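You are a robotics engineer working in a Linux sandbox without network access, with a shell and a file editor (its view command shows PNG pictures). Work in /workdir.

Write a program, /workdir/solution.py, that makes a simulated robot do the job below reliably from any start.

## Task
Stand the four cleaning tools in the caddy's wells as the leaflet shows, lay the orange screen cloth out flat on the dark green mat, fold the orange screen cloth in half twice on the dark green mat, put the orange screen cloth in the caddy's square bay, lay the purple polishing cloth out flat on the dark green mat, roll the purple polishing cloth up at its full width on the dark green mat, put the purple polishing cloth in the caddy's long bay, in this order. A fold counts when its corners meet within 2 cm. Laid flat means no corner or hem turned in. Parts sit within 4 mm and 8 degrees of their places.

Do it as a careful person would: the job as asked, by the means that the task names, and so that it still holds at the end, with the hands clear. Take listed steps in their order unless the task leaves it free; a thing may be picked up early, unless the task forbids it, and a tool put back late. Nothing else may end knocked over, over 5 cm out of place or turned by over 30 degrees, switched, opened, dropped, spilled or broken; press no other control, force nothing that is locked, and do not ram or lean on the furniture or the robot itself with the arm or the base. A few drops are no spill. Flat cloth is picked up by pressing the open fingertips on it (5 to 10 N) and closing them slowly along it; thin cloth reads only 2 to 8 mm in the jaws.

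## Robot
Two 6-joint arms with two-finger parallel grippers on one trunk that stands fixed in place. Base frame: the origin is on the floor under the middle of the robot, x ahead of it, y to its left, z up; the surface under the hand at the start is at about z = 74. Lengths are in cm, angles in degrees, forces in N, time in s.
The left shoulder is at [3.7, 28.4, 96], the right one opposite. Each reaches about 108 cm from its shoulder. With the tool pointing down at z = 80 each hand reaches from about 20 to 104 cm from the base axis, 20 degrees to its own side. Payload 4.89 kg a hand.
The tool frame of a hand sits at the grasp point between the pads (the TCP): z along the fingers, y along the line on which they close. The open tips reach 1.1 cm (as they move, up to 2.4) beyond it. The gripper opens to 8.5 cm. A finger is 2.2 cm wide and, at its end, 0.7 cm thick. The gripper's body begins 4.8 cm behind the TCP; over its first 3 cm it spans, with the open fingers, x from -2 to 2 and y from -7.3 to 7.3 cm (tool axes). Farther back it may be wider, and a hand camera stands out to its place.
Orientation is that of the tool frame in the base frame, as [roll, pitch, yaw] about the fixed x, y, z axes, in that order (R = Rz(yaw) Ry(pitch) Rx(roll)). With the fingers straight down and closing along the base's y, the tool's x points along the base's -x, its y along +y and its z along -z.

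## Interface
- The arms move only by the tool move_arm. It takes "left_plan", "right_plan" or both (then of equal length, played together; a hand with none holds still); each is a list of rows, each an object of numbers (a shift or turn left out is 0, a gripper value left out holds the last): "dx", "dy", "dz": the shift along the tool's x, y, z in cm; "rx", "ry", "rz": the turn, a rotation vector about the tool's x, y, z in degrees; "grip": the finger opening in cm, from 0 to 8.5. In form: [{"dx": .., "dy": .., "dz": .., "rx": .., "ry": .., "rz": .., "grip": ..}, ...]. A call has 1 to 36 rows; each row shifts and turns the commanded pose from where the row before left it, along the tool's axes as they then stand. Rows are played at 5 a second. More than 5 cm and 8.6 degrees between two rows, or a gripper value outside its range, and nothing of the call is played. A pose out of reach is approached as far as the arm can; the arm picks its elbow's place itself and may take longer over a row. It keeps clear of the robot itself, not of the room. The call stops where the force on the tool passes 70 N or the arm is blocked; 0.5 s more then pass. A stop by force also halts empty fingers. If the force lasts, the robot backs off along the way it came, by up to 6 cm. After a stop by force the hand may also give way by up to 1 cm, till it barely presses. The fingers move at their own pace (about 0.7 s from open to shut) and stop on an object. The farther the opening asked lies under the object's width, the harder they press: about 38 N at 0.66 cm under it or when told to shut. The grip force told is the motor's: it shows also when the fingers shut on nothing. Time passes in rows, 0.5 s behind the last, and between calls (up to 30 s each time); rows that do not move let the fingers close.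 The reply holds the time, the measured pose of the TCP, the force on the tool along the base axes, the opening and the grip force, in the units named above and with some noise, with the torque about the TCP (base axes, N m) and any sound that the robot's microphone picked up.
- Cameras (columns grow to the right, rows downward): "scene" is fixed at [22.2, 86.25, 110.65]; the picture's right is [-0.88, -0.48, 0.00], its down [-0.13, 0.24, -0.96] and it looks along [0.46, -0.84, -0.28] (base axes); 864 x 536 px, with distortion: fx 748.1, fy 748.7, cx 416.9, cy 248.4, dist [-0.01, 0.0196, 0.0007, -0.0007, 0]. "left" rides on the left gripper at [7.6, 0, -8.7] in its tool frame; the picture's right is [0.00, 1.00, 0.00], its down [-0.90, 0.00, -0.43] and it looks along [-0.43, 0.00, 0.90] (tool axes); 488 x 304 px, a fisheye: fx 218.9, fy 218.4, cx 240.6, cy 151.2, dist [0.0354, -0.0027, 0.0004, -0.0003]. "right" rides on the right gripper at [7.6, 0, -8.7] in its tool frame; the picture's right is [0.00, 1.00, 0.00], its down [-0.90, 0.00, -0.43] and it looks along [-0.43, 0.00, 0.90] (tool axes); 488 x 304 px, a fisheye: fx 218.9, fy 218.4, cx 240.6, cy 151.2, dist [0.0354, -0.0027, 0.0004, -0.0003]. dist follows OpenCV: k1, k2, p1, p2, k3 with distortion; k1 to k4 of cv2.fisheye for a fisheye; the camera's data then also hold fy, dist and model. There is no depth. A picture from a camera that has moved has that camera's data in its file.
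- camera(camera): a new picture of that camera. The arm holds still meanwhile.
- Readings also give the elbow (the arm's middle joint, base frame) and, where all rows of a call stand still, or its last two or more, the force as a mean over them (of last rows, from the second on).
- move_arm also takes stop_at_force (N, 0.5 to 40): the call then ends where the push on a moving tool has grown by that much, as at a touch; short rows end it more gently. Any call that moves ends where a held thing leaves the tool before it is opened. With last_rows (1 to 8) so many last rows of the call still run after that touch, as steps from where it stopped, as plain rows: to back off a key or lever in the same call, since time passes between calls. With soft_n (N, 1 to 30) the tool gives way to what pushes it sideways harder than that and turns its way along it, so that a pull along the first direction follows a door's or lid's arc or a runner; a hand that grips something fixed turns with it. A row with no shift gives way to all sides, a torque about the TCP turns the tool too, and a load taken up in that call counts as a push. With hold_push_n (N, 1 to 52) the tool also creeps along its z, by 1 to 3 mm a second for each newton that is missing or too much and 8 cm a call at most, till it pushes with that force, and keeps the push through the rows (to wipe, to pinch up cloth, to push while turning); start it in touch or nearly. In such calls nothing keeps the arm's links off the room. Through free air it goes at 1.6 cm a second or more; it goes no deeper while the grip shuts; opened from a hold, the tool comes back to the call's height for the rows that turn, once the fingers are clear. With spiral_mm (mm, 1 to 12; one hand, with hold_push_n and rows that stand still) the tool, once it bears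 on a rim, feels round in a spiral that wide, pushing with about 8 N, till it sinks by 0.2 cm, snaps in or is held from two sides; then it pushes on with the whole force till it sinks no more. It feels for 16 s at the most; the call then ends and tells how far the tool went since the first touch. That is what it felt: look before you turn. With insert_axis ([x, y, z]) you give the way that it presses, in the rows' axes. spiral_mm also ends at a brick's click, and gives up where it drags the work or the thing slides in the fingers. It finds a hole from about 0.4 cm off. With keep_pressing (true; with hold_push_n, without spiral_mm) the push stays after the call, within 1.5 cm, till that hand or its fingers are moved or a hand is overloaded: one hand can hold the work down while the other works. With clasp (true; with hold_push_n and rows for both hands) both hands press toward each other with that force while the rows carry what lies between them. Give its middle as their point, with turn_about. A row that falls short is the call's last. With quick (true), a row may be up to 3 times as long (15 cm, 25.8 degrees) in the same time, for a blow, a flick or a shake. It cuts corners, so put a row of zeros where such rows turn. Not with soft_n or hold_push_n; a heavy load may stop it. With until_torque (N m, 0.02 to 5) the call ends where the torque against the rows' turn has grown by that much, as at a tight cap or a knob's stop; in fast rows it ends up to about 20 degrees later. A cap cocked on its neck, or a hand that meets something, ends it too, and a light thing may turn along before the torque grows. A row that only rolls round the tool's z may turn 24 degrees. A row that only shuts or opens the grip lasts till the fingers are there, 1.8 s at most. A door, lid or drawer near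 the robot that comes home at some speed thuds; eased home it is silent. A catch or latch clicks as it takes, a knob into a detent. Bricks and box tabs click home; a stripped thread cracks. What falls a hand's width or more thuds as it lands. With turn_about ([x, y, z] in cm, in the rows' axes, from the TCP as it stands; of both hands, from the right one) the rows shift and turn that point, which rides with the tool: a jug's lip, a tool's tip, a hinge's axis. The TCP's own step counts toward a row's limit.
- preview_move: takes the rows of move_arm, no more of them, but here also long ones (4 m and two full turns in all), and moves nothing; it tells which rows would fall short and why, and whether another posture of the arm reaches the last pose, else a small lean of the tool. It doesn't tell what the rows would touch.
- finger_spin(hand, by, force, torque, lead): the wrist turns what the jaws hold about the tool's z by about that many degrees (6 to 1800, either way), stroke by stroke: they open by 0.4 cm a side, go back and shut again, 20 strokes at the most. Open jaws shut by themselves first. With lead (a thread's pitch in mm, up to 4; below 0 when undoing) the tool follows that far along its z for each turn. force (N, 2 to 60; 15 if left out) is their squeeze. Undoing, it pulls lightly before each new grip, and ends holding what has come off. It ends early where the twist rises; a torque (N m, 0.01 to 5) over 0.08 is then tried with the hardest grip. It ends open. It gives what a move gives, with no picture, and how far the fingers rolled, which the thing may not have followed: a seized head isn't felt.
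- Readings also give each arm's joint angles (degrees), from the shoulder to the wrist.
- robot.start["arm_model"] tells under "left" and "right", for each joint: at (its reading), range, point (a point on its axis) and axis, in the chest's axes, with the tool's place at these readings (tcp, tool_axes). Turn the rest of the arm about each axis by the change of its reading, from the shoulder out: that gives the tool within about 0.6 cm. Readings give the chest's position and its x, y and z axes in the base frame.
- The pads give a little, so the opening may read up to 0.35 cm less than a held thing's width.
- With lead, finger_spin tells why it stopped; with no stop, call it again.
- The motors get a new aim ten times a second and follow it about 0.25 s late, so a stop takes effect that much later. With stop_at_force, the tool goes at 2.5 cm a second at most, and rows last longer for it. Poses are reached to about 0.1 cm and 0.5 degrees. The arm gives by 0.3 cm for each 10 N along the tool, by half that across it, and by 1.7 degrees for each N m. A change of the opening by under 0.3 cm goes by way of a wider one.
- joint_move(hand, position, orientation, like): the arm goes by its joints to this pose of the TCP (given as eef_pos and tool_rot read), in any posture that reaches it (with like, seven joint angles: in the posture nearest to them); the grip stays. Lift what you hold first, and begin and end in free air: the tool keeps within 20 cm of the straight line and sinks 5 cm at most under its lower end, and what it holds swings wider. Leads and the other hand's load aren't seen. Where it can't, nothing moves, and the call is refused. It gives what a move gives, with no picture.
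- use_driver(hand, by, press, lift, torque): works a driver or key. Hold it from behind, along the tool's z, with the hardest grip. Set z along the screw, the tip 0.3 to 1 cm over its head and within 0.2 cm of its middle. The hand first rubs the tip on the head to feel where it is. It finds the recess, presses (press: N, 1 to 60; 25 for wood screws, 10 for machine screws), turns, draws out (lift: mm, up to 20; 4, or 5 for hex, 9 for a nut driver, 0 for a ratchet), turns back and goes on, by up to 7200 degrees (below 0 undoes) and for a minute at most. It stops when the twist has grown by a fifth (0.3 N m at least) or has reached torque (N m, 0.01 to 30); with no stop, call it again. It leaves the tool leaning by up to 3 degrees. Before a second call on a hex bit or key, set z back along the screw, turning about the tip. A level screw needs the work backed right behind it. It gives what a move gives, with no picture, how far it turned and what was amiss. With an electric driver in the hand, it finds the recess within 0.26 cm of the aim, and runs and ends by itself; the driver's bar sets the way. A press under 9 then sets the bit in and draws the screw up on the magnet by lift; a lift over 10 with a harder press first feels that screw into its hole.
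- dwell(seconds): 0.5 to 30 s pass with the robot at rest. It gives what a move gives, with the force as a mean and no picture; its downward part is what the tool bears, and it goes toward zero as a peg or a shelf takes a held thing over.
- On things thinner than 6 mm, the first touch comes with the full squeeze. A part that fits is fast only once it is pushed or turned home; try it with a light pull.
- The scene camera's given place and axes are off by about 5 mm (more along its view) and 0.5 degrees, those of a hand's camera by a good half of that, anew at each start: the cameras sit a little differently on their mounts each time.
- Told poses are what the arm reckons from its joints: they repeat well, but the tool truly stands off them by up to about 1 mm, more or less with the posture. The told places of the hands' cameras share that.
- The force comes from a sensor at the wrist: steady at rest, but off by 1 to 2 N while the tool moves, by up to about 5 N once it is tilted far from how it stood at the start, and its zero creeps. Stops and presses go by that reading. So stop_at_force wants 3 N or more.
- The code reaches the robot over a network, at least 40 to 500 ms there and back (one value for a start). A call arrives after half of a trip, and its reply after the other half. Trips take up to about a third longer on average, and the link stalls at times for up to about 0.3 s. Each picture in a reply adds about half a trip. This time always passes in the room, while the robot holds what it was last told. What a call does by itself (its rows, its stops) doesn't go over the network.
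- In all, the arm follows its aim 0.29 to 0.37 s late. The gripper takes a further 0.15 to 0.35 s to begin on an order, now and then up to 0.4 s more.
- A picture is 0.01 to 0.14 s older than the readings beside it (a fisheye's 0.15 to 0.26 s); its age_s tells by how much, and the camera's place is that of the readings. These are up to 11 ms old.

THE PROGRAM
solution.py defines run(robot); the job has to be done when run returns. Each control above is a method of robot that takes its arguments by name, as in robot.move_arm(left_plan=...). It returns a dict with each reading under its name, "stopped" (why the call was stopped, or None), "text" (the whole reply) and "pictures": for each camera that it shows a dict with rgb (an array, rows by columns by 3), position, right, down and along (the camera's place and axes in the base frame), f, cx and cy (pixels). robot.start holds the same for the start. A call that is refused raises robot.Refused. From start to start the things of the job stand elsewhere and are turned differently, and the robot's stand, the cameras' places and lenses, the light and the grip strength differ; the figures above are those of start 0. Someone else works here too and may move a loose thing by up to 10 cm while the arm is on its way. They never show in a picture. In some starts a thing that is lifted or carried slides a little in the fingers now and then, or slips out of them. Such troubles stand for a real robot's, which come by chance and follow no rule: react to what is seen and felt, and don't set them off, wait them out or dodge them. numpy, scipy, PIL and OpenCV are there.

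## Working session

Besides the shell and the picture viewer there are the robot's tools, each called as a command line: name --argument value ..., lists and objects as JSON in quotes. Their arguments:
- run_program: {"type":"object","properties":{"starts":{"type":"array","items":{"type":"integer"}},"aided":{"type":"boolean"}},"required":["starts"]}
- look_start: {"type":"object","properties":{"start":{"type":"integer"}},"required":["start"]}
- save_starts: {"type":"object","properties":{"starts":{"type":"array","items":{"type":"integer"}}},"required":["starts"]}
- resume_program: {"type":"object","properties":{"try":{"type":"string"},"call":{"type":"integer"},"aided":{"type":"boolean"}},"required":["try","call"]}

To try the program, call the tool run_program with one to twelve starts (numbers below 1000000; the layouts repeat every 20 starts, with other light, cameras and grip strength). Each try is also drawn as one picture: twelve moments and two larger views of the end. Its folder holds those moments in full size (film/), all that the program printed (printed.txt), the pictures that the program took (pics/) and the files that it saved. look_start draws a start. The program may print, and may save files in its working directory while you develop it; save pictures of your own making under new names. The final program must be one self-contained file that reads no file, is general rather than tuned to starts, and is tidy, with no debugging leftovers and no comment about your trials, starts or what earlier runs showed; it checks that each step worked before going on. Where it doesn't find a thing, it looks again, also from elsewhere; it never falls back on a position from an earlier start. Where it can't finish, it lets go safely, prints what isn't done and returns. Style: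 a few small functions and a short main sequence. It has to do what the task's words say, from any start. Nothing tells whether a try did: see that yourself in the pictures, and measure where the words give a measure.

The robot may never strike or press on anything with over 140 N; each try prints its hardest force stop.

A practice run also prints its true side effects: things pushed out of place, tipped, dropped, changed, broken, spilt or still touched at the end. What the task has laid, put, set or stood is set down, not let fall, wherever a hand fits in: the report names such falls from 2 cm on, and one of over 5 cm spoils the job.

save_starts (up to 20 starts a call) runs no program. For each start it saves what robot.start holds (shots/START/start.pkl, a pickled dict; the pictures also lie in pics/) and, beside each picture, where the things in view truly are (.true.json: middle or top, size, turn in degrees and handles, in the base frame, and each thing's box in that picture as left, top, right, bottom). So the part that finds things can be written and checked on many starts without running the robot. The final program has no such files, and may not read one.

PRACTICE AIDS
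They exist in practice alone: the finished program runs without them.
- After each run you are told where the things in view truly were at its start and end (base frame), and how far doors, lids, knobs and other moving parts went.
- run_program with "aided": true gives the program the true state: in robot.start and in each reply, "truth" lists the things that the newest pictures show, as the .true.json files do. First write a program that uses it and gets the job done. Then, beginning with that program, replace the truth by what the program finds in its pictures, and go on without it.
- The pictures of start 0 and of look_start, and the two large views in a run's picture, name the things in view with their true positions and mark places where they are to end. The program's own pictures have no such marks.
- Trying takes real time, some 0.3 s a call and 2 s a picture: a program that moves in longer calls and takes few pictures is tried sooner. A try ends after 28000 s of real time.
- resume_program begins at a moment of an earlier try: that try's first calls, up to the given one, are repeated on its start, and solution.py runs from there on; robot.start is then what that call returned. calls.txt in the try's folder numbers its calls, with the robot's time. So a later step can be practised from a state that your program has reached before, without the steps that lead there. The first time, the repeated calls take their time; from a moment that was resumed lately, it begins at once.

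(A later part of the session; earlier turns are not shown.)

```bash
cd /workdir; cat sm.py; cat lc.py; cat src/dbg.py
```

```text
import sys,re,glob
# one-line-per-start summary
for d in sorted(glob.glob(f'runs/{sys.argv[1]}_*'),key=lambda d:int(d.split('start')[1])):
    o=[];last=''
    for l in open(d+'/log.txt'):
        m=re.match(r'\[(\d+)s/\d+ p(\d+)\] (.*)',l)
        if 'CRASH' in l or 'Error' in l or 'Failed:' in l: o.append(l.strip()[:80])
        if not m: continue
        t,p,r=m.groups()
        if r.startswith(('orange','purple')): w=r.split(); last=f"{w[1][1:-1]}/{w[2][1:] if w[2][0]=='0' else w[2]}"
        elif r.startswith('ACT folded') or r.startswith('ACT bay'): o.append(r.split()[1]+re.sub(r'\s+',' ',(re.search(r'TF (\[.*\])',r) or [0,r[4:]])[1]))
        elif r.startswith('ACT rolled'): o.append(r[4:])
        elif r.startswith('ACT'): o.append(f"{last} {r.split()[1]}"); last=''
        elif r.startswith('ends'): o.append('/'.join(str(round(x)) for x in eval(r[5:r.index(']')+1])))
        elif r.startswith(('TOOLS','FLAT','STOWED','DONE','fallen','moved','slide')): o.append(f"{last} <{t}s p{p} {r[:12]}>"); last=''
    print(d.split('start')[1]+':',' '.join(o),f'END {t}')
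import sys,re
from dev import *
S=lib()
# lc.py RUN tags: per cycle corner offsets by layer in the packet's frame (x towards crease 1, y towards loose side)
f=lambda v:'('+','.join(f'{x:.1f}' for x in v)+')'
for run in sorted(glob.glob(f'runs/{sys.argv[1]}_*'),key=lambda d:int(d.split('start')[1])):
  L={l['n']:l for l in looks(run)}; var='';pin=''; order=None
  for line in open(run+'/log.txt'):
    m=re.match(r'\[(\d+)s/\d+ p(\d+)\] (.*)',line)
    if not m: continue
    n=int(m[2])-1; r=m[3]
    if r.startswith('VAR'): var=eval(r[4:])
    if r.startswith('pinched'): pin=r[8:].split('] ')[0]+']'
    if r.startswith('AHEAD'): ahead=float(r[6:])
    t=tru(L[n]).get(S.ORANGE.name) if n in L and L[n]['cloth']==S.ORANGE.name else None
    if not t: continue
    K=np.array(t['own_corners'])
    if r.startswith('FLAT'): F=K; order=None
    tag=(r.split()+[''])[1] if r.startswith(('ACT','SNAP')) else 'FELT' if r.startswith('FELT') else ''
    if tag=='folded' and order is None:
        fw=np.sign(t['centre'][0]-K[:,0].mean()); order=[int(np.argmax((F-F.mean(0))[:,:2]@(np.array(d)*[fw,1]))) for d in ((1,1),(-1,1),(-1,-1),(1,-1))]
        G=F[order]; head=f"{run[-2:]} fw{fw:+.0f} diag {S.dist(G[1],G[3])-S.dist(G[0],G[2]):.1f} z{f(G[:,2]-74.1)}"
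    if tag in sys.argv[2].split(','):
        K=K[order]; sp=f"{S.dist(K[:,None,:2],K[:,:2]).max():.1f}/{S.dist(K[:,None],K).max():.1f}"; ex=r[11:].split(']')[0] if tag=='FELT' else pin
        if S.dist(K[0],K[3])>22 and S.dist(K[1],K[2])>22: print(head,n,'L',f((K[1]-K[0])*[fw,1,1]),'R',f((K[2]-K[3])*[fw,1,1]))
        elif tag in('folded',) or L[n]['hand']=='left': print('  ',n,tag[:4],*[f((K[i]-K[0])*[fw,1,1]) for i in (1,2,3)],sp,ex)
        else:
            cad=S.Frame(*pickle.load(open(run+'/state.pkl','rb'))[2]); mid=S.placed(cad,S.SQUARE_BAY.middle)
            K=np.c_[S.turned(K[:,:2]-mid,-ahead+S.bearing([fw,-1]))*[fw,1],K[:,2]-74.4]
            print('      ',n,tag[:4],f(K[0]),'|',*[f(K[i]-K[0]) for i in (1,2,3)],sp,ex,var.get('inner') if tag=='bay' and var else '')

# ---- DEV ONLY
import time, pickle, json
_T0=time.time()
def log(*a):
    with open('log.txt','a') as o: print(*a,file=o)
_move,_look=Rig.play,Rig.look
def _m(self,rows,**o):
    r=_move(self,rows,**o)
    if r and 'as much as was asked' not in r: log('   STOP',self.state['clock'],r)
    for l in self.state['text'].split('\n'):
        if not l.startswith(('clock','left_','right_','chest','left joints','right joints','stopped','stops so far')): log('   TXT',self.state['clock'],l[:250])
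    return r
Rig.play=_m
_N=[0]
def _l(self,hand):
    if hand!="scene": self.settle()
    r=self.robot.camera(camera=hand); p=r['pictures'][hand]
    if r.get('truth'):
        self.truth=getattr(self,'truth',{}); self.truth.update({t['name']:t for t in r['truth']})
    import sys
    f=sys._getframe(1); names=[]
    while f and len(names)<4:
        if not f.f_code.co_name.startswith('<'): names.append(f.f_code.co_name)
        f=f.f_back
    with open('looks.jsonl','a') as o:
        o.write(json.dumps(dict(n=_N[0],cloth=getattr(self,'cloth',''),hand=hand,clock=self.state['clock'],by=names,position=[float(x) for x in p['position']],mount=[float(x) for x in self.mount.get(hand,[])],width=self.state.get(hand+'_grip_width'),pos=self.state.get(hand+'_eef_pos'),rot=self.state.get(hand+'_tool_rot'),truth=r.get('truth')))+'\n')
    _N[0]+=1
    return View(p,self.mount[hand],Pose(self.pos(hand),self.rot(hand),self.width(hand))) if hand!='scene' else None
Rig.look=_l
def say(rig,*a):
    log(f"[{rig.state['clock']:.0f}s/{time.time()-_T0:.0f} p{_N[0]}]",*[np.round(x,2).tolist() if isinstance(x,(np.ndarray,float)) else x for x in a])
def init_truth(rig):
    rig.truth={t['name']:t for t in rig.robot.start.get('truth',[])}
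def terr(rig,name,p):
    t=getattr(rig,'truth',{}).get(name)
    return '' if not t else f"true-est {np.round(np.array(t['centre'][:2])-p[:2],2)} z {t.get('foot_top_z')} tilt {t.get('tilt')}"
def tcloth(rig,c):
    t=getattr(rig,'truth',{}).get(c.name)
    if not t: return ''
    K=np.array(t['own_corners']); return f"T {np.round(dist(K,np.roll(K,1,0)),1)} top {t['top_z']-74:.1f} open {t['lies_open']}"
job=run
def run(robot):
    try: main(robot)
    except Exception:
        import traceback; log('CRASH',traceback.format_exc())
LIMIT=[9999]
STATE={}
FOLD_SLACK=[1.5]
SNAPS=[True]
def snap(rig,c,tag=''):
    if not SNAPS[0]: return
    rig.cloth=c.name; rig.settle(); rig.look('scene'); t=getattr(rig,'truth',{}).get(c.name)
    say(rig,'SNAP',tag,*((np.array(t['own_corners']),t['top_z']) if t else ()),[rig.width(h) for h in HANDS])
def tfold(rig):
    t=getattr(rig,'truth',{}).get(ORANGE.name)
    if not t: return ''
    K=np.array(t['own_corners']); D=np.sort(dist(K[:,None],K)[np.triu_indices(4,1)]); return f"TF {np.round(D,1)} top {t['top_z']-74:.1f}"
def resume(robot,k):
    rig=Rig(robot); m,mat,cad=STATE[k]; rig.mount={h:np.array(v) for h,v in m.items()}; mat=Frame(np.array(mat[0]),mat[1]); ROOM['wall']=mat.centre[1]-TO_WALL
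    return rig,mat,Frame(np.array(cad[0]),cad[1])
VAR={'least':0.26,'felt':0.1,'inner':4.5,'hook':0}
def peek(rig,c,tag,hands=HANDS):
    if not SNAPS[0]: return
    snap(rig,c,tag)
    for h in hands: rig.look(h); say(rig,'PEEK',tag)
CAD=[(68.2,-45,48),(79.8,-43.9,26),(73.5,-53.9,-83),(65,-50.5,-11),(78.3,-47,3),(81.5,-47.1,-174),(56.6,-46.6,-126),(61,-35.4,-109),(62.7,-36.7,-172),(72.6,-38.5,42),(77.5,-52,75),(78.9,-41,-127),(73.7,-50.7,-88),(70.4,-39.9,13),(67,-48.9,-104),(67,-50.6,-172),(59.9,-47.3,106),(67.1,-54,70),(72.4,-34.1,-95),(57.8,-54,-96)]
def which(caddy): return int(np.argmin(dist(np.array(CAD)*[1,1,.3],[*caddy.centre,caddy.yaw*.3])))
def thang(rig,c):
    t=getattr(rig,'truth',{}).get(c.name)
    return np.sort(fingertip(rig,'left')[2]-np.array(t['own_corners'])[:,2]) if t else ''
```

```bash
cd /workdir && cat src/50_cloth.py src/60_flat.py
```

```text
# ---------------------------------------------------------------- seeing cloth

Cloth = namedtuple("Cloth", "name colour size")
ORANGE = Cloth("orange screen cloth", (23, 8, 0.35, 1.0, 0.12), (26.4, 26.4))
PURPLE = Cloth("purple polishing cloth", (272, 45, 0.15, 1.0, 0.03), (35.4, 24.4))
CAMERA = np.array([7.6, 0.0, -8.7])      # a hand camera's place in its tool frame
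MAT_HALF = 19.5
BRINK = 21.5                 # from the mat's middle to the table's near edge
STEP = 0.25                  # the spacing of an outline's points
ROUND = np.array([(1, -1), (1, 1), (-1, 1), (-1, -1)])        # a rectangle's corners, anticlockwise


def area(points):
    return cv2.contourArea(np.asarray(points, np.float32), True)


def middle_of(points):
    return (points.min(0) + points.max(0)) / 2


def gaps(points, places):
    return dist(np.asarray(places)[..., None, :], points).min(-1)


def nearest(points, places):
    return points[dist(np.asarray(places)[..., None, :], points).argmin(-1)]


def sides_of(corners):
    return np.stack([corners, np.roll(corners, -1, 0)], 1)


def outward(side):
    return turned(unit(side[1] - side[0]), -90)


def table_top(view, mat):
    """Where the picture shows the table and what lies on it. The caddy may hide the table's right end."""
    seen = np.vstack([view.patch(largest(grown(grown(wooden(view) | green(view), 2), -4))),
                      mat.centre + [[-15, 6 - TO_WALL], [20, 6 - TO_WALL]], placed(mat, ROUND * MAT_HALF)])
    hull = cv2.convexHull(np.clip(seen, mat.centre - [BRINK + 1, TO_WALL - 1], mat.centre + [45, 53]).astype(np.float32))[:, 0]
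    border = np.linspace(hull, np.roll(hull, -1, 0), 30, axis=1).reshape(-1, 2)
    return cv2.fillPoly(np.zeros(view.free.shape, np.uint8), [view.pixels(at(border, TABLE)).astype(np.int32)], 1) > 0


def spot_cloth(view, cloth, mat, z=TABLE + 0.2):
    """The cloth's outline on the table, anticlockwise, and whether all of it is in view; or None, False."""
    mask = view.colour(*cloth.colour) & table_top(view, mat)
    mask = ndimage.binary_fill_holes(mask & grown(largest(grown(grown(mask, 1), -3)), 9))
    if mask.sum() < 150:
        return None, False
    fine = cv2.resize(cv2.GaussianBlur(mask.astype(np.float32), (0, 0), 0.6), None, fx=3, fy=3) > 0.5
    contours, _ = cv2.findContours(fine.astype(np.uint8), cv2.RETR_EXTERNAL, cv2.CHAIN_APPROX_NONE)
    points = view.on_plane((max(contours, key=cv2.contourArea)[:, 0] - 1) / 3, z)
    points = ndimage.gaussian_filter1d(points if area(points) > 0 else points[::-1], 2, 0, mode="wrap")
    way = np.cumsum(dist(points, np.roll(points, 1, 0)))
    even = np.stack([np.interp(np.arange(0, way[-1], STEP), way, c, period=way[-1]) for c in points.T], 1)
    whole = not (grown(mask, 2) & ~view.free).any() and not mask[:2].any()
    return even, whole


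def look_down(rig, hand, place, distance=45.0):
    """A view with a place on the table in the middle of what the fingers leave free."""
    for lean in range(0, 40, 3):
        rot = facing(0, 4 - lean)
        pos = at(place, TABLE) - rot.apply(CAMERA + distance * unit([-0.18, 0, 1]))
        if spare_reach(hand, pos, rot) > 1:
            break
    return look_from(rig, hand, pos, pos[2] - TABLE, 0, 4 - lean)


def park(rig, hand, mat):
    """Takes a hand out of the other one's way."""
    if dist(rig.pos(hand), resting(hand, mat).pos) > 3:
        travel(rig, {hand: resting(hand, mat)})


def find_cloth(rig, cloth, mat, near):
    """The outline of the whole cloth, seen from above it."""
    rig.cloth = cloth.name  #DEV
    for place in (near, *(mat.centre + shift for shift in ((0, 0), (5, 32), (0, -35)))):
        for distance in cloth.size[0] + np.array([11, 11, 19]):
            hand, other = HANDS if place[1] > mat.centre[1] - 20 else HANDS[::-1]
            park(rig, other, mat)
            points, whole = spot_cloth(look_down(rig, hand, place, distance), cloth, mat)
            if points is None or not 60 < area(points) < 1.3 * np.prod(cloth.size):
                break
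            if whole and dist(middle_of(points), place) < 12:
                return points
            place = middle_of(points)
    raise Failed(f"the {cloth.name} was not found")


def spread_corners(points, size, suspect=(0, 0)):
    """Where a sheet's corners would lie if all that is turned in were opened out; in doubt, towards suspect."""
    def fit(frame):
        outside = (abs(within(frame, points)) - half).max(1)
        return np.sum(np.exp(-(outside / 0.5) ** 2) - np.clip(outside - 0.6, 0, 2)) + 8 * frame.centre @ suspect

    half, frames = np.divide(size, 2), []
    for yaw in np.arange(-45, 135, 0.75):
        local = turned(points, -yaw)
        low, high = np.percentile(local, [3, 97], axis=0)
        slack = half - (high - low) / 2
        frames += [Frame(turned((low + high) / 2 + slack * shift, yaw), yaw) for shift in grid((0, 0), 1, 1).reshape(-1, 2)]
    return placed(max(frames, key=fit), ROUND * half)


def sharp_corner(points, near):
    """Where the outline's two edges beside a corner would meet."""
    ring = np.roll(points, -np.argmin(dist(points, near)), 0)
    edges = ring[12:32], ring[-32:-12]
    normals = [outward((edge[:4].mean(0), edge[-4:].mean(0))) for edge in edges]
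    return near + np.linalg.lstsq(normals, [n @ (edge.mean(0) - near) for n, edge in zip(normals, edges)], rcond=0.5)[0]


def worst_flaw(points, corners):
    """Where the outline falls most short of the flat cloth's (a place, or several along a hem), by how much, and the way out."""
    border = np.linspace(corners, np.roll(corners, -1, 0), 6, endpoint=False, axis=1).reshape(-1, 2)
    short = np.array([-cv2.pointPolygonTest(points.astype(np.float32), tuple(p), True) - 0.4 for p in border])
    hem_short = np.sort(short.reshape(4, 6)[:, 1:])[:, 1]
    short[::6] = np.maximum(short[::6], gaps(points, [sharp_corner(points, c) for c in corners]))
    k, hem = np.argmax(short), np.argmax(hem_short)
    if hem_short[hem] > max(0.7, short[k] / 3):
        return nearest(points, border[6 * hem + 1:6 * hem + 6]), max(hem_short[hem] + 0.8, short[k]), outward(sides_of(corners)[hem])
    return nearest(points, border[[k]]), short[k], unit(outward(border[[k - 1, k]]) + outward(border[[k, k - 23]]))


def bends(points, reach):
    """How sharply the outline turns at each point, over some reach either way."""
    ahead, behind = (np.roll(points, k * int(reach / STEP), 0) for k in (-1, 1))
    return wrap(bearing((ahead - points).T) - bearing((points - behind).T))


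def hems(points, size):
    """The outline's straight stretches from corner to corner: how much like a whole hem each is, its ends, their bends."""
    tight, wide = bends(points, 1.5), bends(points, 5)
    corners = np.flatnonzero((tight + wide == ndimage.maximum_filter1d(tight + wide, 13, mode="wrap")) & (tight + wide > 50))
    for pair in map(list, permutations(corners, 2)):
        ends, span = points[pair], dist(*points[pair])
        inset = (ends[0] - np.roll(points, -pair[0], 0)) @ outward(ends)
        crooked = abs(inset[:(pair[1] - pair[0]) % len(points)]).max()
        if 17.5 < span < size[0] + 2.5 and crooked < 3.5:
            cornered = np.sum(1.4 * np.exp(-((wide[pair] - 90) / 22) ** 2) + np.minimum(tight[pair], 80) / 60)
            misfit = min(abs(span - np.array(size)))
            yield cornered + min(inset.max(), 22) / 8 - 0.3 * crooked - 0.2 * misfit, ends, wide[pair]


# ---------------------------------------------------------------- handling cloth

Grip = namedtuple("Grip", "place yaw lean", defaults=[(0.0, 0.0)])
SLIT = 1.5                   # the opening with which cloth is only touched
NEAREST = 33.0               # how near to the robot the fingertips may come


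def tips_at(hand, tip, yaw, lean=(0.0, 0.0)):
    """The pose with the shut fingertips at a point. The wrist leans as told, and back if reach needs it."""
    rot = leaning(lean, np.linalg.norm(lean)) * facing(yaw)
    for back in range(57):
        pose = Pose(tip - rot.apply([0, 0, tip_reach(0)]) + UP * abs(rot.apply([1.1, 0, 0])[2]), rot)
        if spare_reach(hand, pose.pos, rot) > 0.3:
            break
        way = retreat(hand, pose.pos, rot)
        level = way @ heading(yaw)          # leaning along the yaw keeps both fingertips level
        rot = leaning(heading(yaw) * level if abs(level) > (0.3 if back < 30 else 0.65) else way, 1) * rot
    return pose


def fingertip(rig, hand):
    return rig.pos(hand) + rig.rot(hand).apply([0, 0, tip_reach(0)])


def grip_of(rig, hand):
    return Grip(fingertip(rig, hand)[:2], lean_and_yaw(rig.rot(hand))[3])


def out_of_reach(hand, place):
    """By how much an upright hand falls short of a place on the table."""
    return max(-spare_reach(hand, at(place, TABLE + 2), DOWN), 0)


def for_both(places):
    """Two places, in the order in which the left and the right hand get at them best."""
    return max((places, places[::-1]), key=lambda p: unit(p[0] - p[1])[1] - min(sum(map(out_of_reach, HANDS, p)) / 10, 0.6))


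def across(place, way, lean=0.0):
    """A grip that closes along a direction, the wrist leaning that way."""
    return Grip(place, wrap(bearing(way) + 105, 180) - 15, way * lean)


def pair_of_grips(left, right):
    """Both hands' grips, closing across the line between two places, cameras outward. Close wrists lean apart."""
    line = unit(left - right)
    lean = line * np.clip(14.2 + 13 * abs(line[0]) - dist(left, right), 0, 12)
    yaws = np.clip([wrap(bearing(line) - 90) - 90 * SIDE[h] for h in HANDS], -160, 160)
    return {h: Grip(place, yaw, SIDE[h] * lean) for h, place, yaw in zip(HANDS, (left, right), yaws)}


def edge_grips(points, ends, along, inset):
    """Both hands' grips so far along from the ends of an edge, which is given anticlockwise, and so far inside it."""
    places = nearest(points, ends + np.outer(np.multiply(along, (1, -1)), unit(ends[1] - ends[0])))
    return pair_of_grips(*for_both(places - outward(ends) * inset))


def shifted(grips, shift):
    return {h: grip._replace(place=grip.place + shift) for h, grip in grips.items()}


def raised(grips, height):
    return {h: grip._replace(place=at(grip.place, TABLE + height)) for h, grip in grips.items()}


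def holds(rig, hands, least=0.07):
    return all(least < rig.width(hand) < 3 and rig.asked[hand] == 0 for hand in hands)


def carry(rig, stations, speed=20.0):
    """Takes the fingertips through stations, each a grip for every hand. Tells whether the cloth is still held."""
    paths = {h: [tips_at(h, *station[h]) for station in stations] for h in stations[0]}
    return not rig.move(paths, speed) and holds(rig, paths)


def touch(rig, grips, opening):
    """Sets the fingertips on the cloth. Tells whether they got there."""
    def poses(height):
        return {h: tips_at(h, *grip)._replace(grip=opening) for h, grip in raised(grips, height).items()}

    height = min(fingertip(rig, h)[2] for h in grips) - TABLE
    over = poses(np.clip(height, 2, 15))
    if rig.move({h: [Pose(rig.pos(h) + UP * max(2 - height, 0)), over[h], poses(1.8)[h]] for h in grips}):
        return False
    rig.move(poses(tip_reach(opening) - 2.8), speed=2.5, stop_at_force=3)
    return True


def slide_fingers(rig, hands, way, opening, force):
    """Opens or shuts the fingers along the cloth. Only the finger on the side of way moves, or both if that is zero."""
    start = max(map(rig.width, hands))
    grips = np.pad(np.linspace(min(start, OPEN), opening, int(2.8 * abs(opening - start)) + 2), 3, "edge")
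    steps = np.roll(np.diff(grips, prepend=grips[0]), 1) / 2
    sinks = np.maximum(-np.diff(tip_reach(grips), prepend=tip_reach(grips[0])), 0.002)
    sides = {h: rig.rot(h).inv().apply(at(way, 0))[1] for h in hands}
    return rig.play({h: [{"dy": float(step * side), "dz": float(sink), "grip": float(grip)}
                         for step, sink, grip in zip(steps, sinks, grips)] for h, side in sides.items()}, hold_push_n=force)


def pinch(rig, grips, opening, way=(0, 0)):
    """Presses the open fingertips on the cloth and shuts them along it. Tells whether each hand has cloth."""
    if not touch(rig, grips, opening):
        return False
    if slide_fingers(rig, grips, way, 0, 7):
        slide_fingers(rig, grips, way, 0, 7)
    say(rig, 'pinched', [rig.width(h) for h in grips], [round(float(fingertip(rig,h)[2]-74),2) for h in grips])  #DEV
    return holds(rig, grips, 0.12)


def pick_up(rig, grips):
    """Pinches up the top layer alone: narrowly at first, then wider with a hand that got nothing."""
    for opening in (2.9, 3.4, 4.0, 4.8):
        pinch(rig, grips, opening)
        grips = {h: grip for h, grip in grips.items() if not holds(rig, [h], 0.12)}
        if not grips:
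            return True
        lift_off(rig, grips, 2)
    return False


def rub(rig, shifts, force=3):
    """Moves the cloth under the fingertips."""
    rig.move({h: [Pose(rig.pos(h) + at(shift * part, 0)) for part in (0.01, 0.02, 0.03, 1)] for h, shift in shifts.items()},
             speed=5, hold_push_n=force)


def lift_off(rig, hands, height=12):
    paths = {h: [reachable(h, rig.pos(h) + UP * rise, rig.rot(h)) for rise in (2, height)] for h in hands}
    if rig.move(paths, speed=15):
        rig.move({h: path[-1] for h, path in paths.items()}, speed=15)


def put_down(rig, hands, mat):
    """Lowers whatever the hands still hold to the table, lets go of it and lifts them clear."""
    busy = [h for h in hands if rig.asked[h] == 0]
    aloft = {h: fingertip(rig, h) for h in busy if holds(rig, [h]) and fingertip(rig, h)[2] > TABLE + 4}
    if aloft:
        grips = {h: grip_of(rig, h) for h in aloft}
        for idle in set(HANDS) - set(aloft):
            park(rig, idle, mat)
        grips = shifted(grips, mat.centre - np.mean([grip.place for grip in grips.values()], 0))
        carry(rig, [raised(grips, max(tip[2] for tip in aloft.values()) - TABLE), raised(grips, 4)])
    if busy:
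        rig.grip(busy, 5, rows=1)
        lift_off(rig, busy)


# ---------------------------------------------------------------- laying cloth out flat

def work_place(cloth, mat):
    """The middle of the place on the mat where both hands reach the flat cloth best."""
    play = np.minimum(MAT_HALF - 1 - np.divide(cloth.size, 2), 4.5)
    return mat.centre + np.clip([58, 0] - mat.centre, -play, play)


def take_tip(rig, hand, points, tip, mat):
    """Pinches a bit of cloth that sticks out. Gives the grip and the way into the cloth there, or None, None."""
    inward = unit(points[dist(points, tip) < 5].mean(0) - tip + 0.5 * unit(points.mean(0) - tip))
    place = np.maximum(tip + inward * 2.5, mat.centre - [BRINK - 3, 99])
    grip = Grip(place, wrap(bearing(inward) + 20 * SIDE[hand], 180) - 20 * SIDE[hand])
    return (grip, inward) if pick_up(rig, {hand: grip}) else (None, None)


def hanging_length(rig, cloth, mat):
    """How far the cloth hangs under the left hand, as the right one sees it from the side."""
    view, tip = rig.look("right"), fingertip(rig, "left")
    points, _ = spot_cloth(view, cloth, mat)
    part = (tip[1] - view.eye[1]) / (80 if points is None else max(points[:, 1].min() - view.eye[1], 1))
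    return np.clip(tip[2] - view.eye[2] + part * (view.eye[2] - TABLE), 18, np.hypot(*cloth.size) - 3)


def trail(rig, points, tip, cloth, mat):
    """Hangs the cloth by a tip from the left hand and trails it across the mat. Gives its outline, or None."""
    def stations(*way):
        yaw = np.clip(grip.yaw + wrap(-90 - bearing(inward)), -135, 135)
        return [{"left": Grip(at(mat.centre + [-4, y], TABLE + height), yaw, (0, 12))} for y, height in way]

    grip, inward = take_tip(rig, "left", points, tip, mat)
    if grip and carry(rig, [raised(shifted({"left": grip}, inward * 4), 14)] + stations((-8, np.hypot(*cloth.size)))):
        hang = hanging_length(rig, cloth, mat)
        say(rig, 'ACT', 'hang', float(hang), 'true', thang(rig, cloth))  #DEV
        if carry(rig, stations((-17, hang + 3), (3, hang - 5), (3 + 0.55 * hang, hang / 2), (hang - 4, 1.5))):
            return spot_cloth(look_from(rig, "right", mat.centre - [3, 0], 26, 0, 4), cloth, mat)[0]


def open_out(rig, points, cloth, mat):
    """What hangs lowest is a corner: finds two opposite ones and lays the cloth down by them."""
    tip = max(points[::3], key=lambda p: dist(p, points.mean(0) - rig.loose * 2) - out_of_reach("left", p) + CHANCE.uniform(0, 1))
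    if dist(tip, points.mean(0)) ** 2 > area(points):       # a long bundle opens from its side
        tip = nearest(points, points.mean(0) + CHANCE.normal(0, 2, 2))
    for shortfall in (7.5, 9, 12):
        points = trail(rig, points, tip, cloth, mat)
        if points is None:
            return
        held = fingertip(rig, "left")[:2]
        tip = points[np.argmax(dist(points, held))]
        say(rig, 'tail', float(dist(tip, held)), tcloth(rig, cloth))  #DEV
        if dist(tip, held) > np.hypot(*cloth.size) - shortfall:
            if take_tip(rig, "right", points, tip, mat)[0]:
                lay_down(rig, 1, 23, cloth, mat)
            return
        put_down(rig, ["left"], mat)
        park(rig, "right", mat)


def lay_down(rig, forward, length, cloth, mat):
    """Lifts the cloth in both hands, draws it taut and trails it onto the mat, away from the robot or towards it."""
    def abreast(place, height, turn=1.0):
        offset = heading(skew * (1 - turn) + 90) * span / 2
        return {h: Grip(at(np.maximum(g.place, [NEAREST, -99]), TABLE + height), np.clip(yaws[h] - skew * turn, -160, 160),
                        g.lean + [2 * forward, 0]) for h, g in pair_of_grips(place + offset, place - offset).items()}

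    left, right = (fingertip(rig, h)[:2] for h in HANDS)
    yaws, spot = {h: lean_and_yaw(rig.rot(h))[3] for h in HANDS}, work_place(cloth, mat)
    middle, span, skew = (left + right) / 2, dist(left, right), wrap(bearing(left - right) - 90)
    aloft, hang, end = spot - [6 * forward, 0], length - 3.5, length / 2 - 5
    if not carry(rig, [abreast(middle + (aloft - middle) * s, 6 + (length - 4) * s ** 0.5, s) for s in np.linspace(0, 1, 5)]):
        return False
    rig.move({h: Pose(rig.pos(h) + [0, SIDE[h] * 6, 0]) for h in HANDS}, speed=0.9, stop_at_force=2)
    say(rig, 'taut', span, dist(*(fingertip(rig, h) for h in HANDS)), [(rig.force(h)[1].item(), rig.width(h)) for h in HANDS]); rig.look('scene')  #DEV
    span, rig.loose = dist(*(fingertip(rig, h) for h in HANDS)) - 0.7, np.array([-forward, 0])
    way = [(end - hang - 9, hang + 2.5), (end - hang + 4, hang - 4), (end - 4, hang / 3), (end, 2.2), (end - 0.4, 1.3), (end - 2.2, 0.4)]
    return carry(rig, [abreast(spot + [max(x, -25) * forward, 0], height) for x, height in way], speed=14)


def hem_to_hold(points, cloth, loose, lays, mat):
    """The ends of the likeliest hem and the grips on it, or None. Short hems and the loose one come first."""
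    options = []
    for likeness, ends, bend in hems(points, cloth.size):
        grips = edge_grips(points, ends, np.interp(bend, [105, 125], [1.8, 4.5]), 3.0)
        trouble = sum(out_of_reach(h, g.place) + max(mat.centre[0] - BRINK + 3 - g.place[0], 0) * 9 for h, g in grips.items())
        merit = likeness + 0.4 * outward(ends) @ loose + (dist(*ends) < 29) - trouble / 5
        if merit > 3.2 and dist(*(g.place for g in grips.values())) > 13:
            options.append((merit + CHANCE.uniform(0, 0.5 + 0.4 * lays), ends, grips))
    return max(options, key=lambda option: option[0])[1:] if options else None


def lay_by_hem(rig, ends, grips, turn_over, cloth, mat):
    """Takes the cloth by the ends of a hem and lays it down anew; turned over, what was tucked under comes on top."""
    forward = np.sign((ends[1] - ends[0]) @ (grips["left"].place - grips["right"].place)) * (-1 if turn_over else 1)
    if pick_up(rig, grips) and lay_down(rig, forward, cloth.size[int(dist(*ends) > 29)], cloth, mat):
        if turn_over:
            swing(rig, {h: grip_of(rig, h) for h in HANDS}, np.array([3 * forward, 0]), 55, 1.0)
            withdraw(rig, HANDS, 3, mat)
        else:
            slide_fingers(rig, HANDS, (forward, 0), 6.5, 4)
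            lift_off(rig, HANDS)


def drag(rig, points, side, reach, cloth, mat):
    """Draws the cloth by a side, under two fingertips, till that side lies square so far from the work place's middle."""
    grips, turn = edge_grips(points, nearest(points, side), 2.5, 2.2), wrap(-bearing(outward(side)), 90)
    goal = work_place(cloth, mat) + turned(outward(side), turn) * reach
    if touch(rig, grips, SLIT):
        rub(rig, {h: goal + turned(g.place - side.mean(0), turn) * 1.05 - g.place for h, g in grips.items()})
    lift_off(rig, HANDS)


def drag_clear(rig, points, corners, out, cloth, mat):
    """Draws the cloth away from a flaw, as far as the mat and reach allow, which pulls out wrinkles and tucks."""
    def reach(side):
        edge = np.clip(spot + outward(side).round() * 20, mat.centre - MAT_HALF + 1, np.minimum(mat.centre + MAT_HALF - 1, [91, 99]))
        return dist(edge, spot)

    spot = work_place(cloth, mat)
    side = max(sides_of(corners), key=lambda s: (reach(s) - (s.mean(0) - spot) @ outward(s)) * (0.35 - outward(s) @ out))
    drag(rig, points, side, reach(side), cloth, mat)


def flaw_grips(rig, places, out, mat):
    """Grips at a flaw: of both hands if it is a long one, else of one hand, the other being parked."""
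    if dist(places[0], places[-1]) > 15:
        return pair_of_grips(*for_both(places.mean(0) + np.outer([7.8, -7.8], unit(places[0] - places[-1]))))
    hand, other = sorted(HANDS, key=lambda h: out_of_reach(h, places[0]))
    park(rig, other, mat)
    return {hand: across(places[0], out)}


def unroll(rig, grips, short, out):
    """Rolls out what is turned under by rubbing its crease inwards twice, and draws the cloth back."""
    for inset, stroke in ((1.7, short + 1), (short / 2 + 2.7, short / 2 + 1.5)):
        if not touch(rig, shifted(grips, -out * inset), SLIT):
            break
        rub(rig, {h: -out * stroke for h in grips}, 5)
    else:
        rub(rig, {h: out * (1.5 * short + 2.5) for h in grips})
    lift_off(rig, grips)


def stroke_open(rig, grips, out):
    """Opens what is turned over: one finger holds the cloth down while the other strokes outwards."""
    if touch(rig, {h: grip._replace(lean=grip.lean - out * 1.5) for h, grip in grips.items()}, SLIT):
        slide_fingers(rig, grips, out, OPEN, 6)
    lift_off(rig, grips)


def repair(rig, points, corners, step, cloth, mat):
    """Works on the worst flaw of a nearly flat cloth; successive steps try different means."""
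    places, short, out = worst_flaw(points, corners)
    if step == 0 and area(points) < 0.985 * np.prod(cloth.size):
        say(rig, 'ACT', 'drag')  #DEV
        drag_clear(rig, points, corners, out, cloth, mat)
    elif step in (3, 6):
        say(rig, 'ACT', 'unroll' + '2' * (len(places) > 1))  #DEV
        unroll(rig, flaw_grips(rig, places, out, mat), min(short, 4), out)
    else:
        say(rig, 'ACT', 'stroke' + '2' * (len(places) > 1))  #DEV
        stroke_open(rig, flaw_grips(rig, places - out * (np.clip(short, 1.5, 3.4) + 1.9), out, mat), out)


def fetch(rig, points, mat):
    """Takes the cloth with the right hand and lifts it clear of the caddy."""
    park(rig, "left", mat)
    place = points.mean(0) + CHANCE.normal(0, 0.7, 2)
    grip = max((Grip(place, yaw) for yaw in range(-120, 121, 15)), key=lambda g: ease([g._replace(place=at(place, FLOOR))], rig.caddy))
    if pinch(rig, {"right": grip}, 4):
        carry(rig, [raised({"right": grip}, 38)])


def lay_flat(rig, cloth, mat, near):
    """Lays the cloth out flat and square on the mat, lengthwise away from the robot. Gives its outline."""
    repairs = lays = 0
    while rig.state["clock"] < PATIENCE:
        points = find_cloth(rig, cloth, mat, near)
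        near, corners = work_place(cloth, mat), spread_corners(points, cloth.size, rig.loose * (1 if repairs in (2, 4, 6) else -1))
        share, short = area(points) / np.prod(cloth.size), worst_flaw(points, corners)[1]
        nearly_flat = share > 0.86 and short < 6 and np.ptp(points[:, 0]) > cloth.size[0] - 5
        say(rig, cloth.name[:6], [round(float(short), 1)], float(share), 0, tcloth(rig, cloth))  #DEV
        if points.mean(0)[1] < mat.centre[1] - 20:
            say(rig, 'ACT', 'fetch')  #DEV
            fetch(rig, points, mat)
        elif nearly_flat and short < 0.85 + 0.07 * repairs and share > 0.96 - 0.002 * repairs:
            if abs(within(mat, points)).max() < MAT_HALF + 0.2 and abs(wrap(bearing(corners[1] - corners[0]), 90)) < 8:
                return points
            side = sides_of(corners)[np.argmax([(s.mean(0) - mat.centre) @ outward(s) for s in sides_of(corners)]) - 2]
            say(rig, 'ACT', 'centre')  #DEV
            drag(rig, points, side, dist(side.mean(0), corners.mean(0)) + 0.5, cloth, mat)
        elif nearly_flat and repairs < (8 if share > 0.9 else 4):
            repair(rig, points, corners, repairs, cloth, mat)
            repairs, lays = repairs + 1, 0
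        elif share > 0.35 and lays < (3 if share < 0.75 else 5) and (hem := hem_to_hold(points, cloth, rig.loose, lays, mat)):
            say(rig, 'ACT', 'flip' if repairs == 8 and share > 0.94 else 'lay')  #DEV
            lay_by_hem(rig, *hem, repairs == 8 and share > 0.94, cloth, mat)
            repairs, lays = 0, lays + 1
        else:
            say(rig, 'ACT', 'open')  #DEV
            open_out(rig, points, cloth, mat)
            repairs = lays = 0
        put_down(rig, HANDS, mat)
    raise Failed(f"the {cloth.name} would not lie flat")
```

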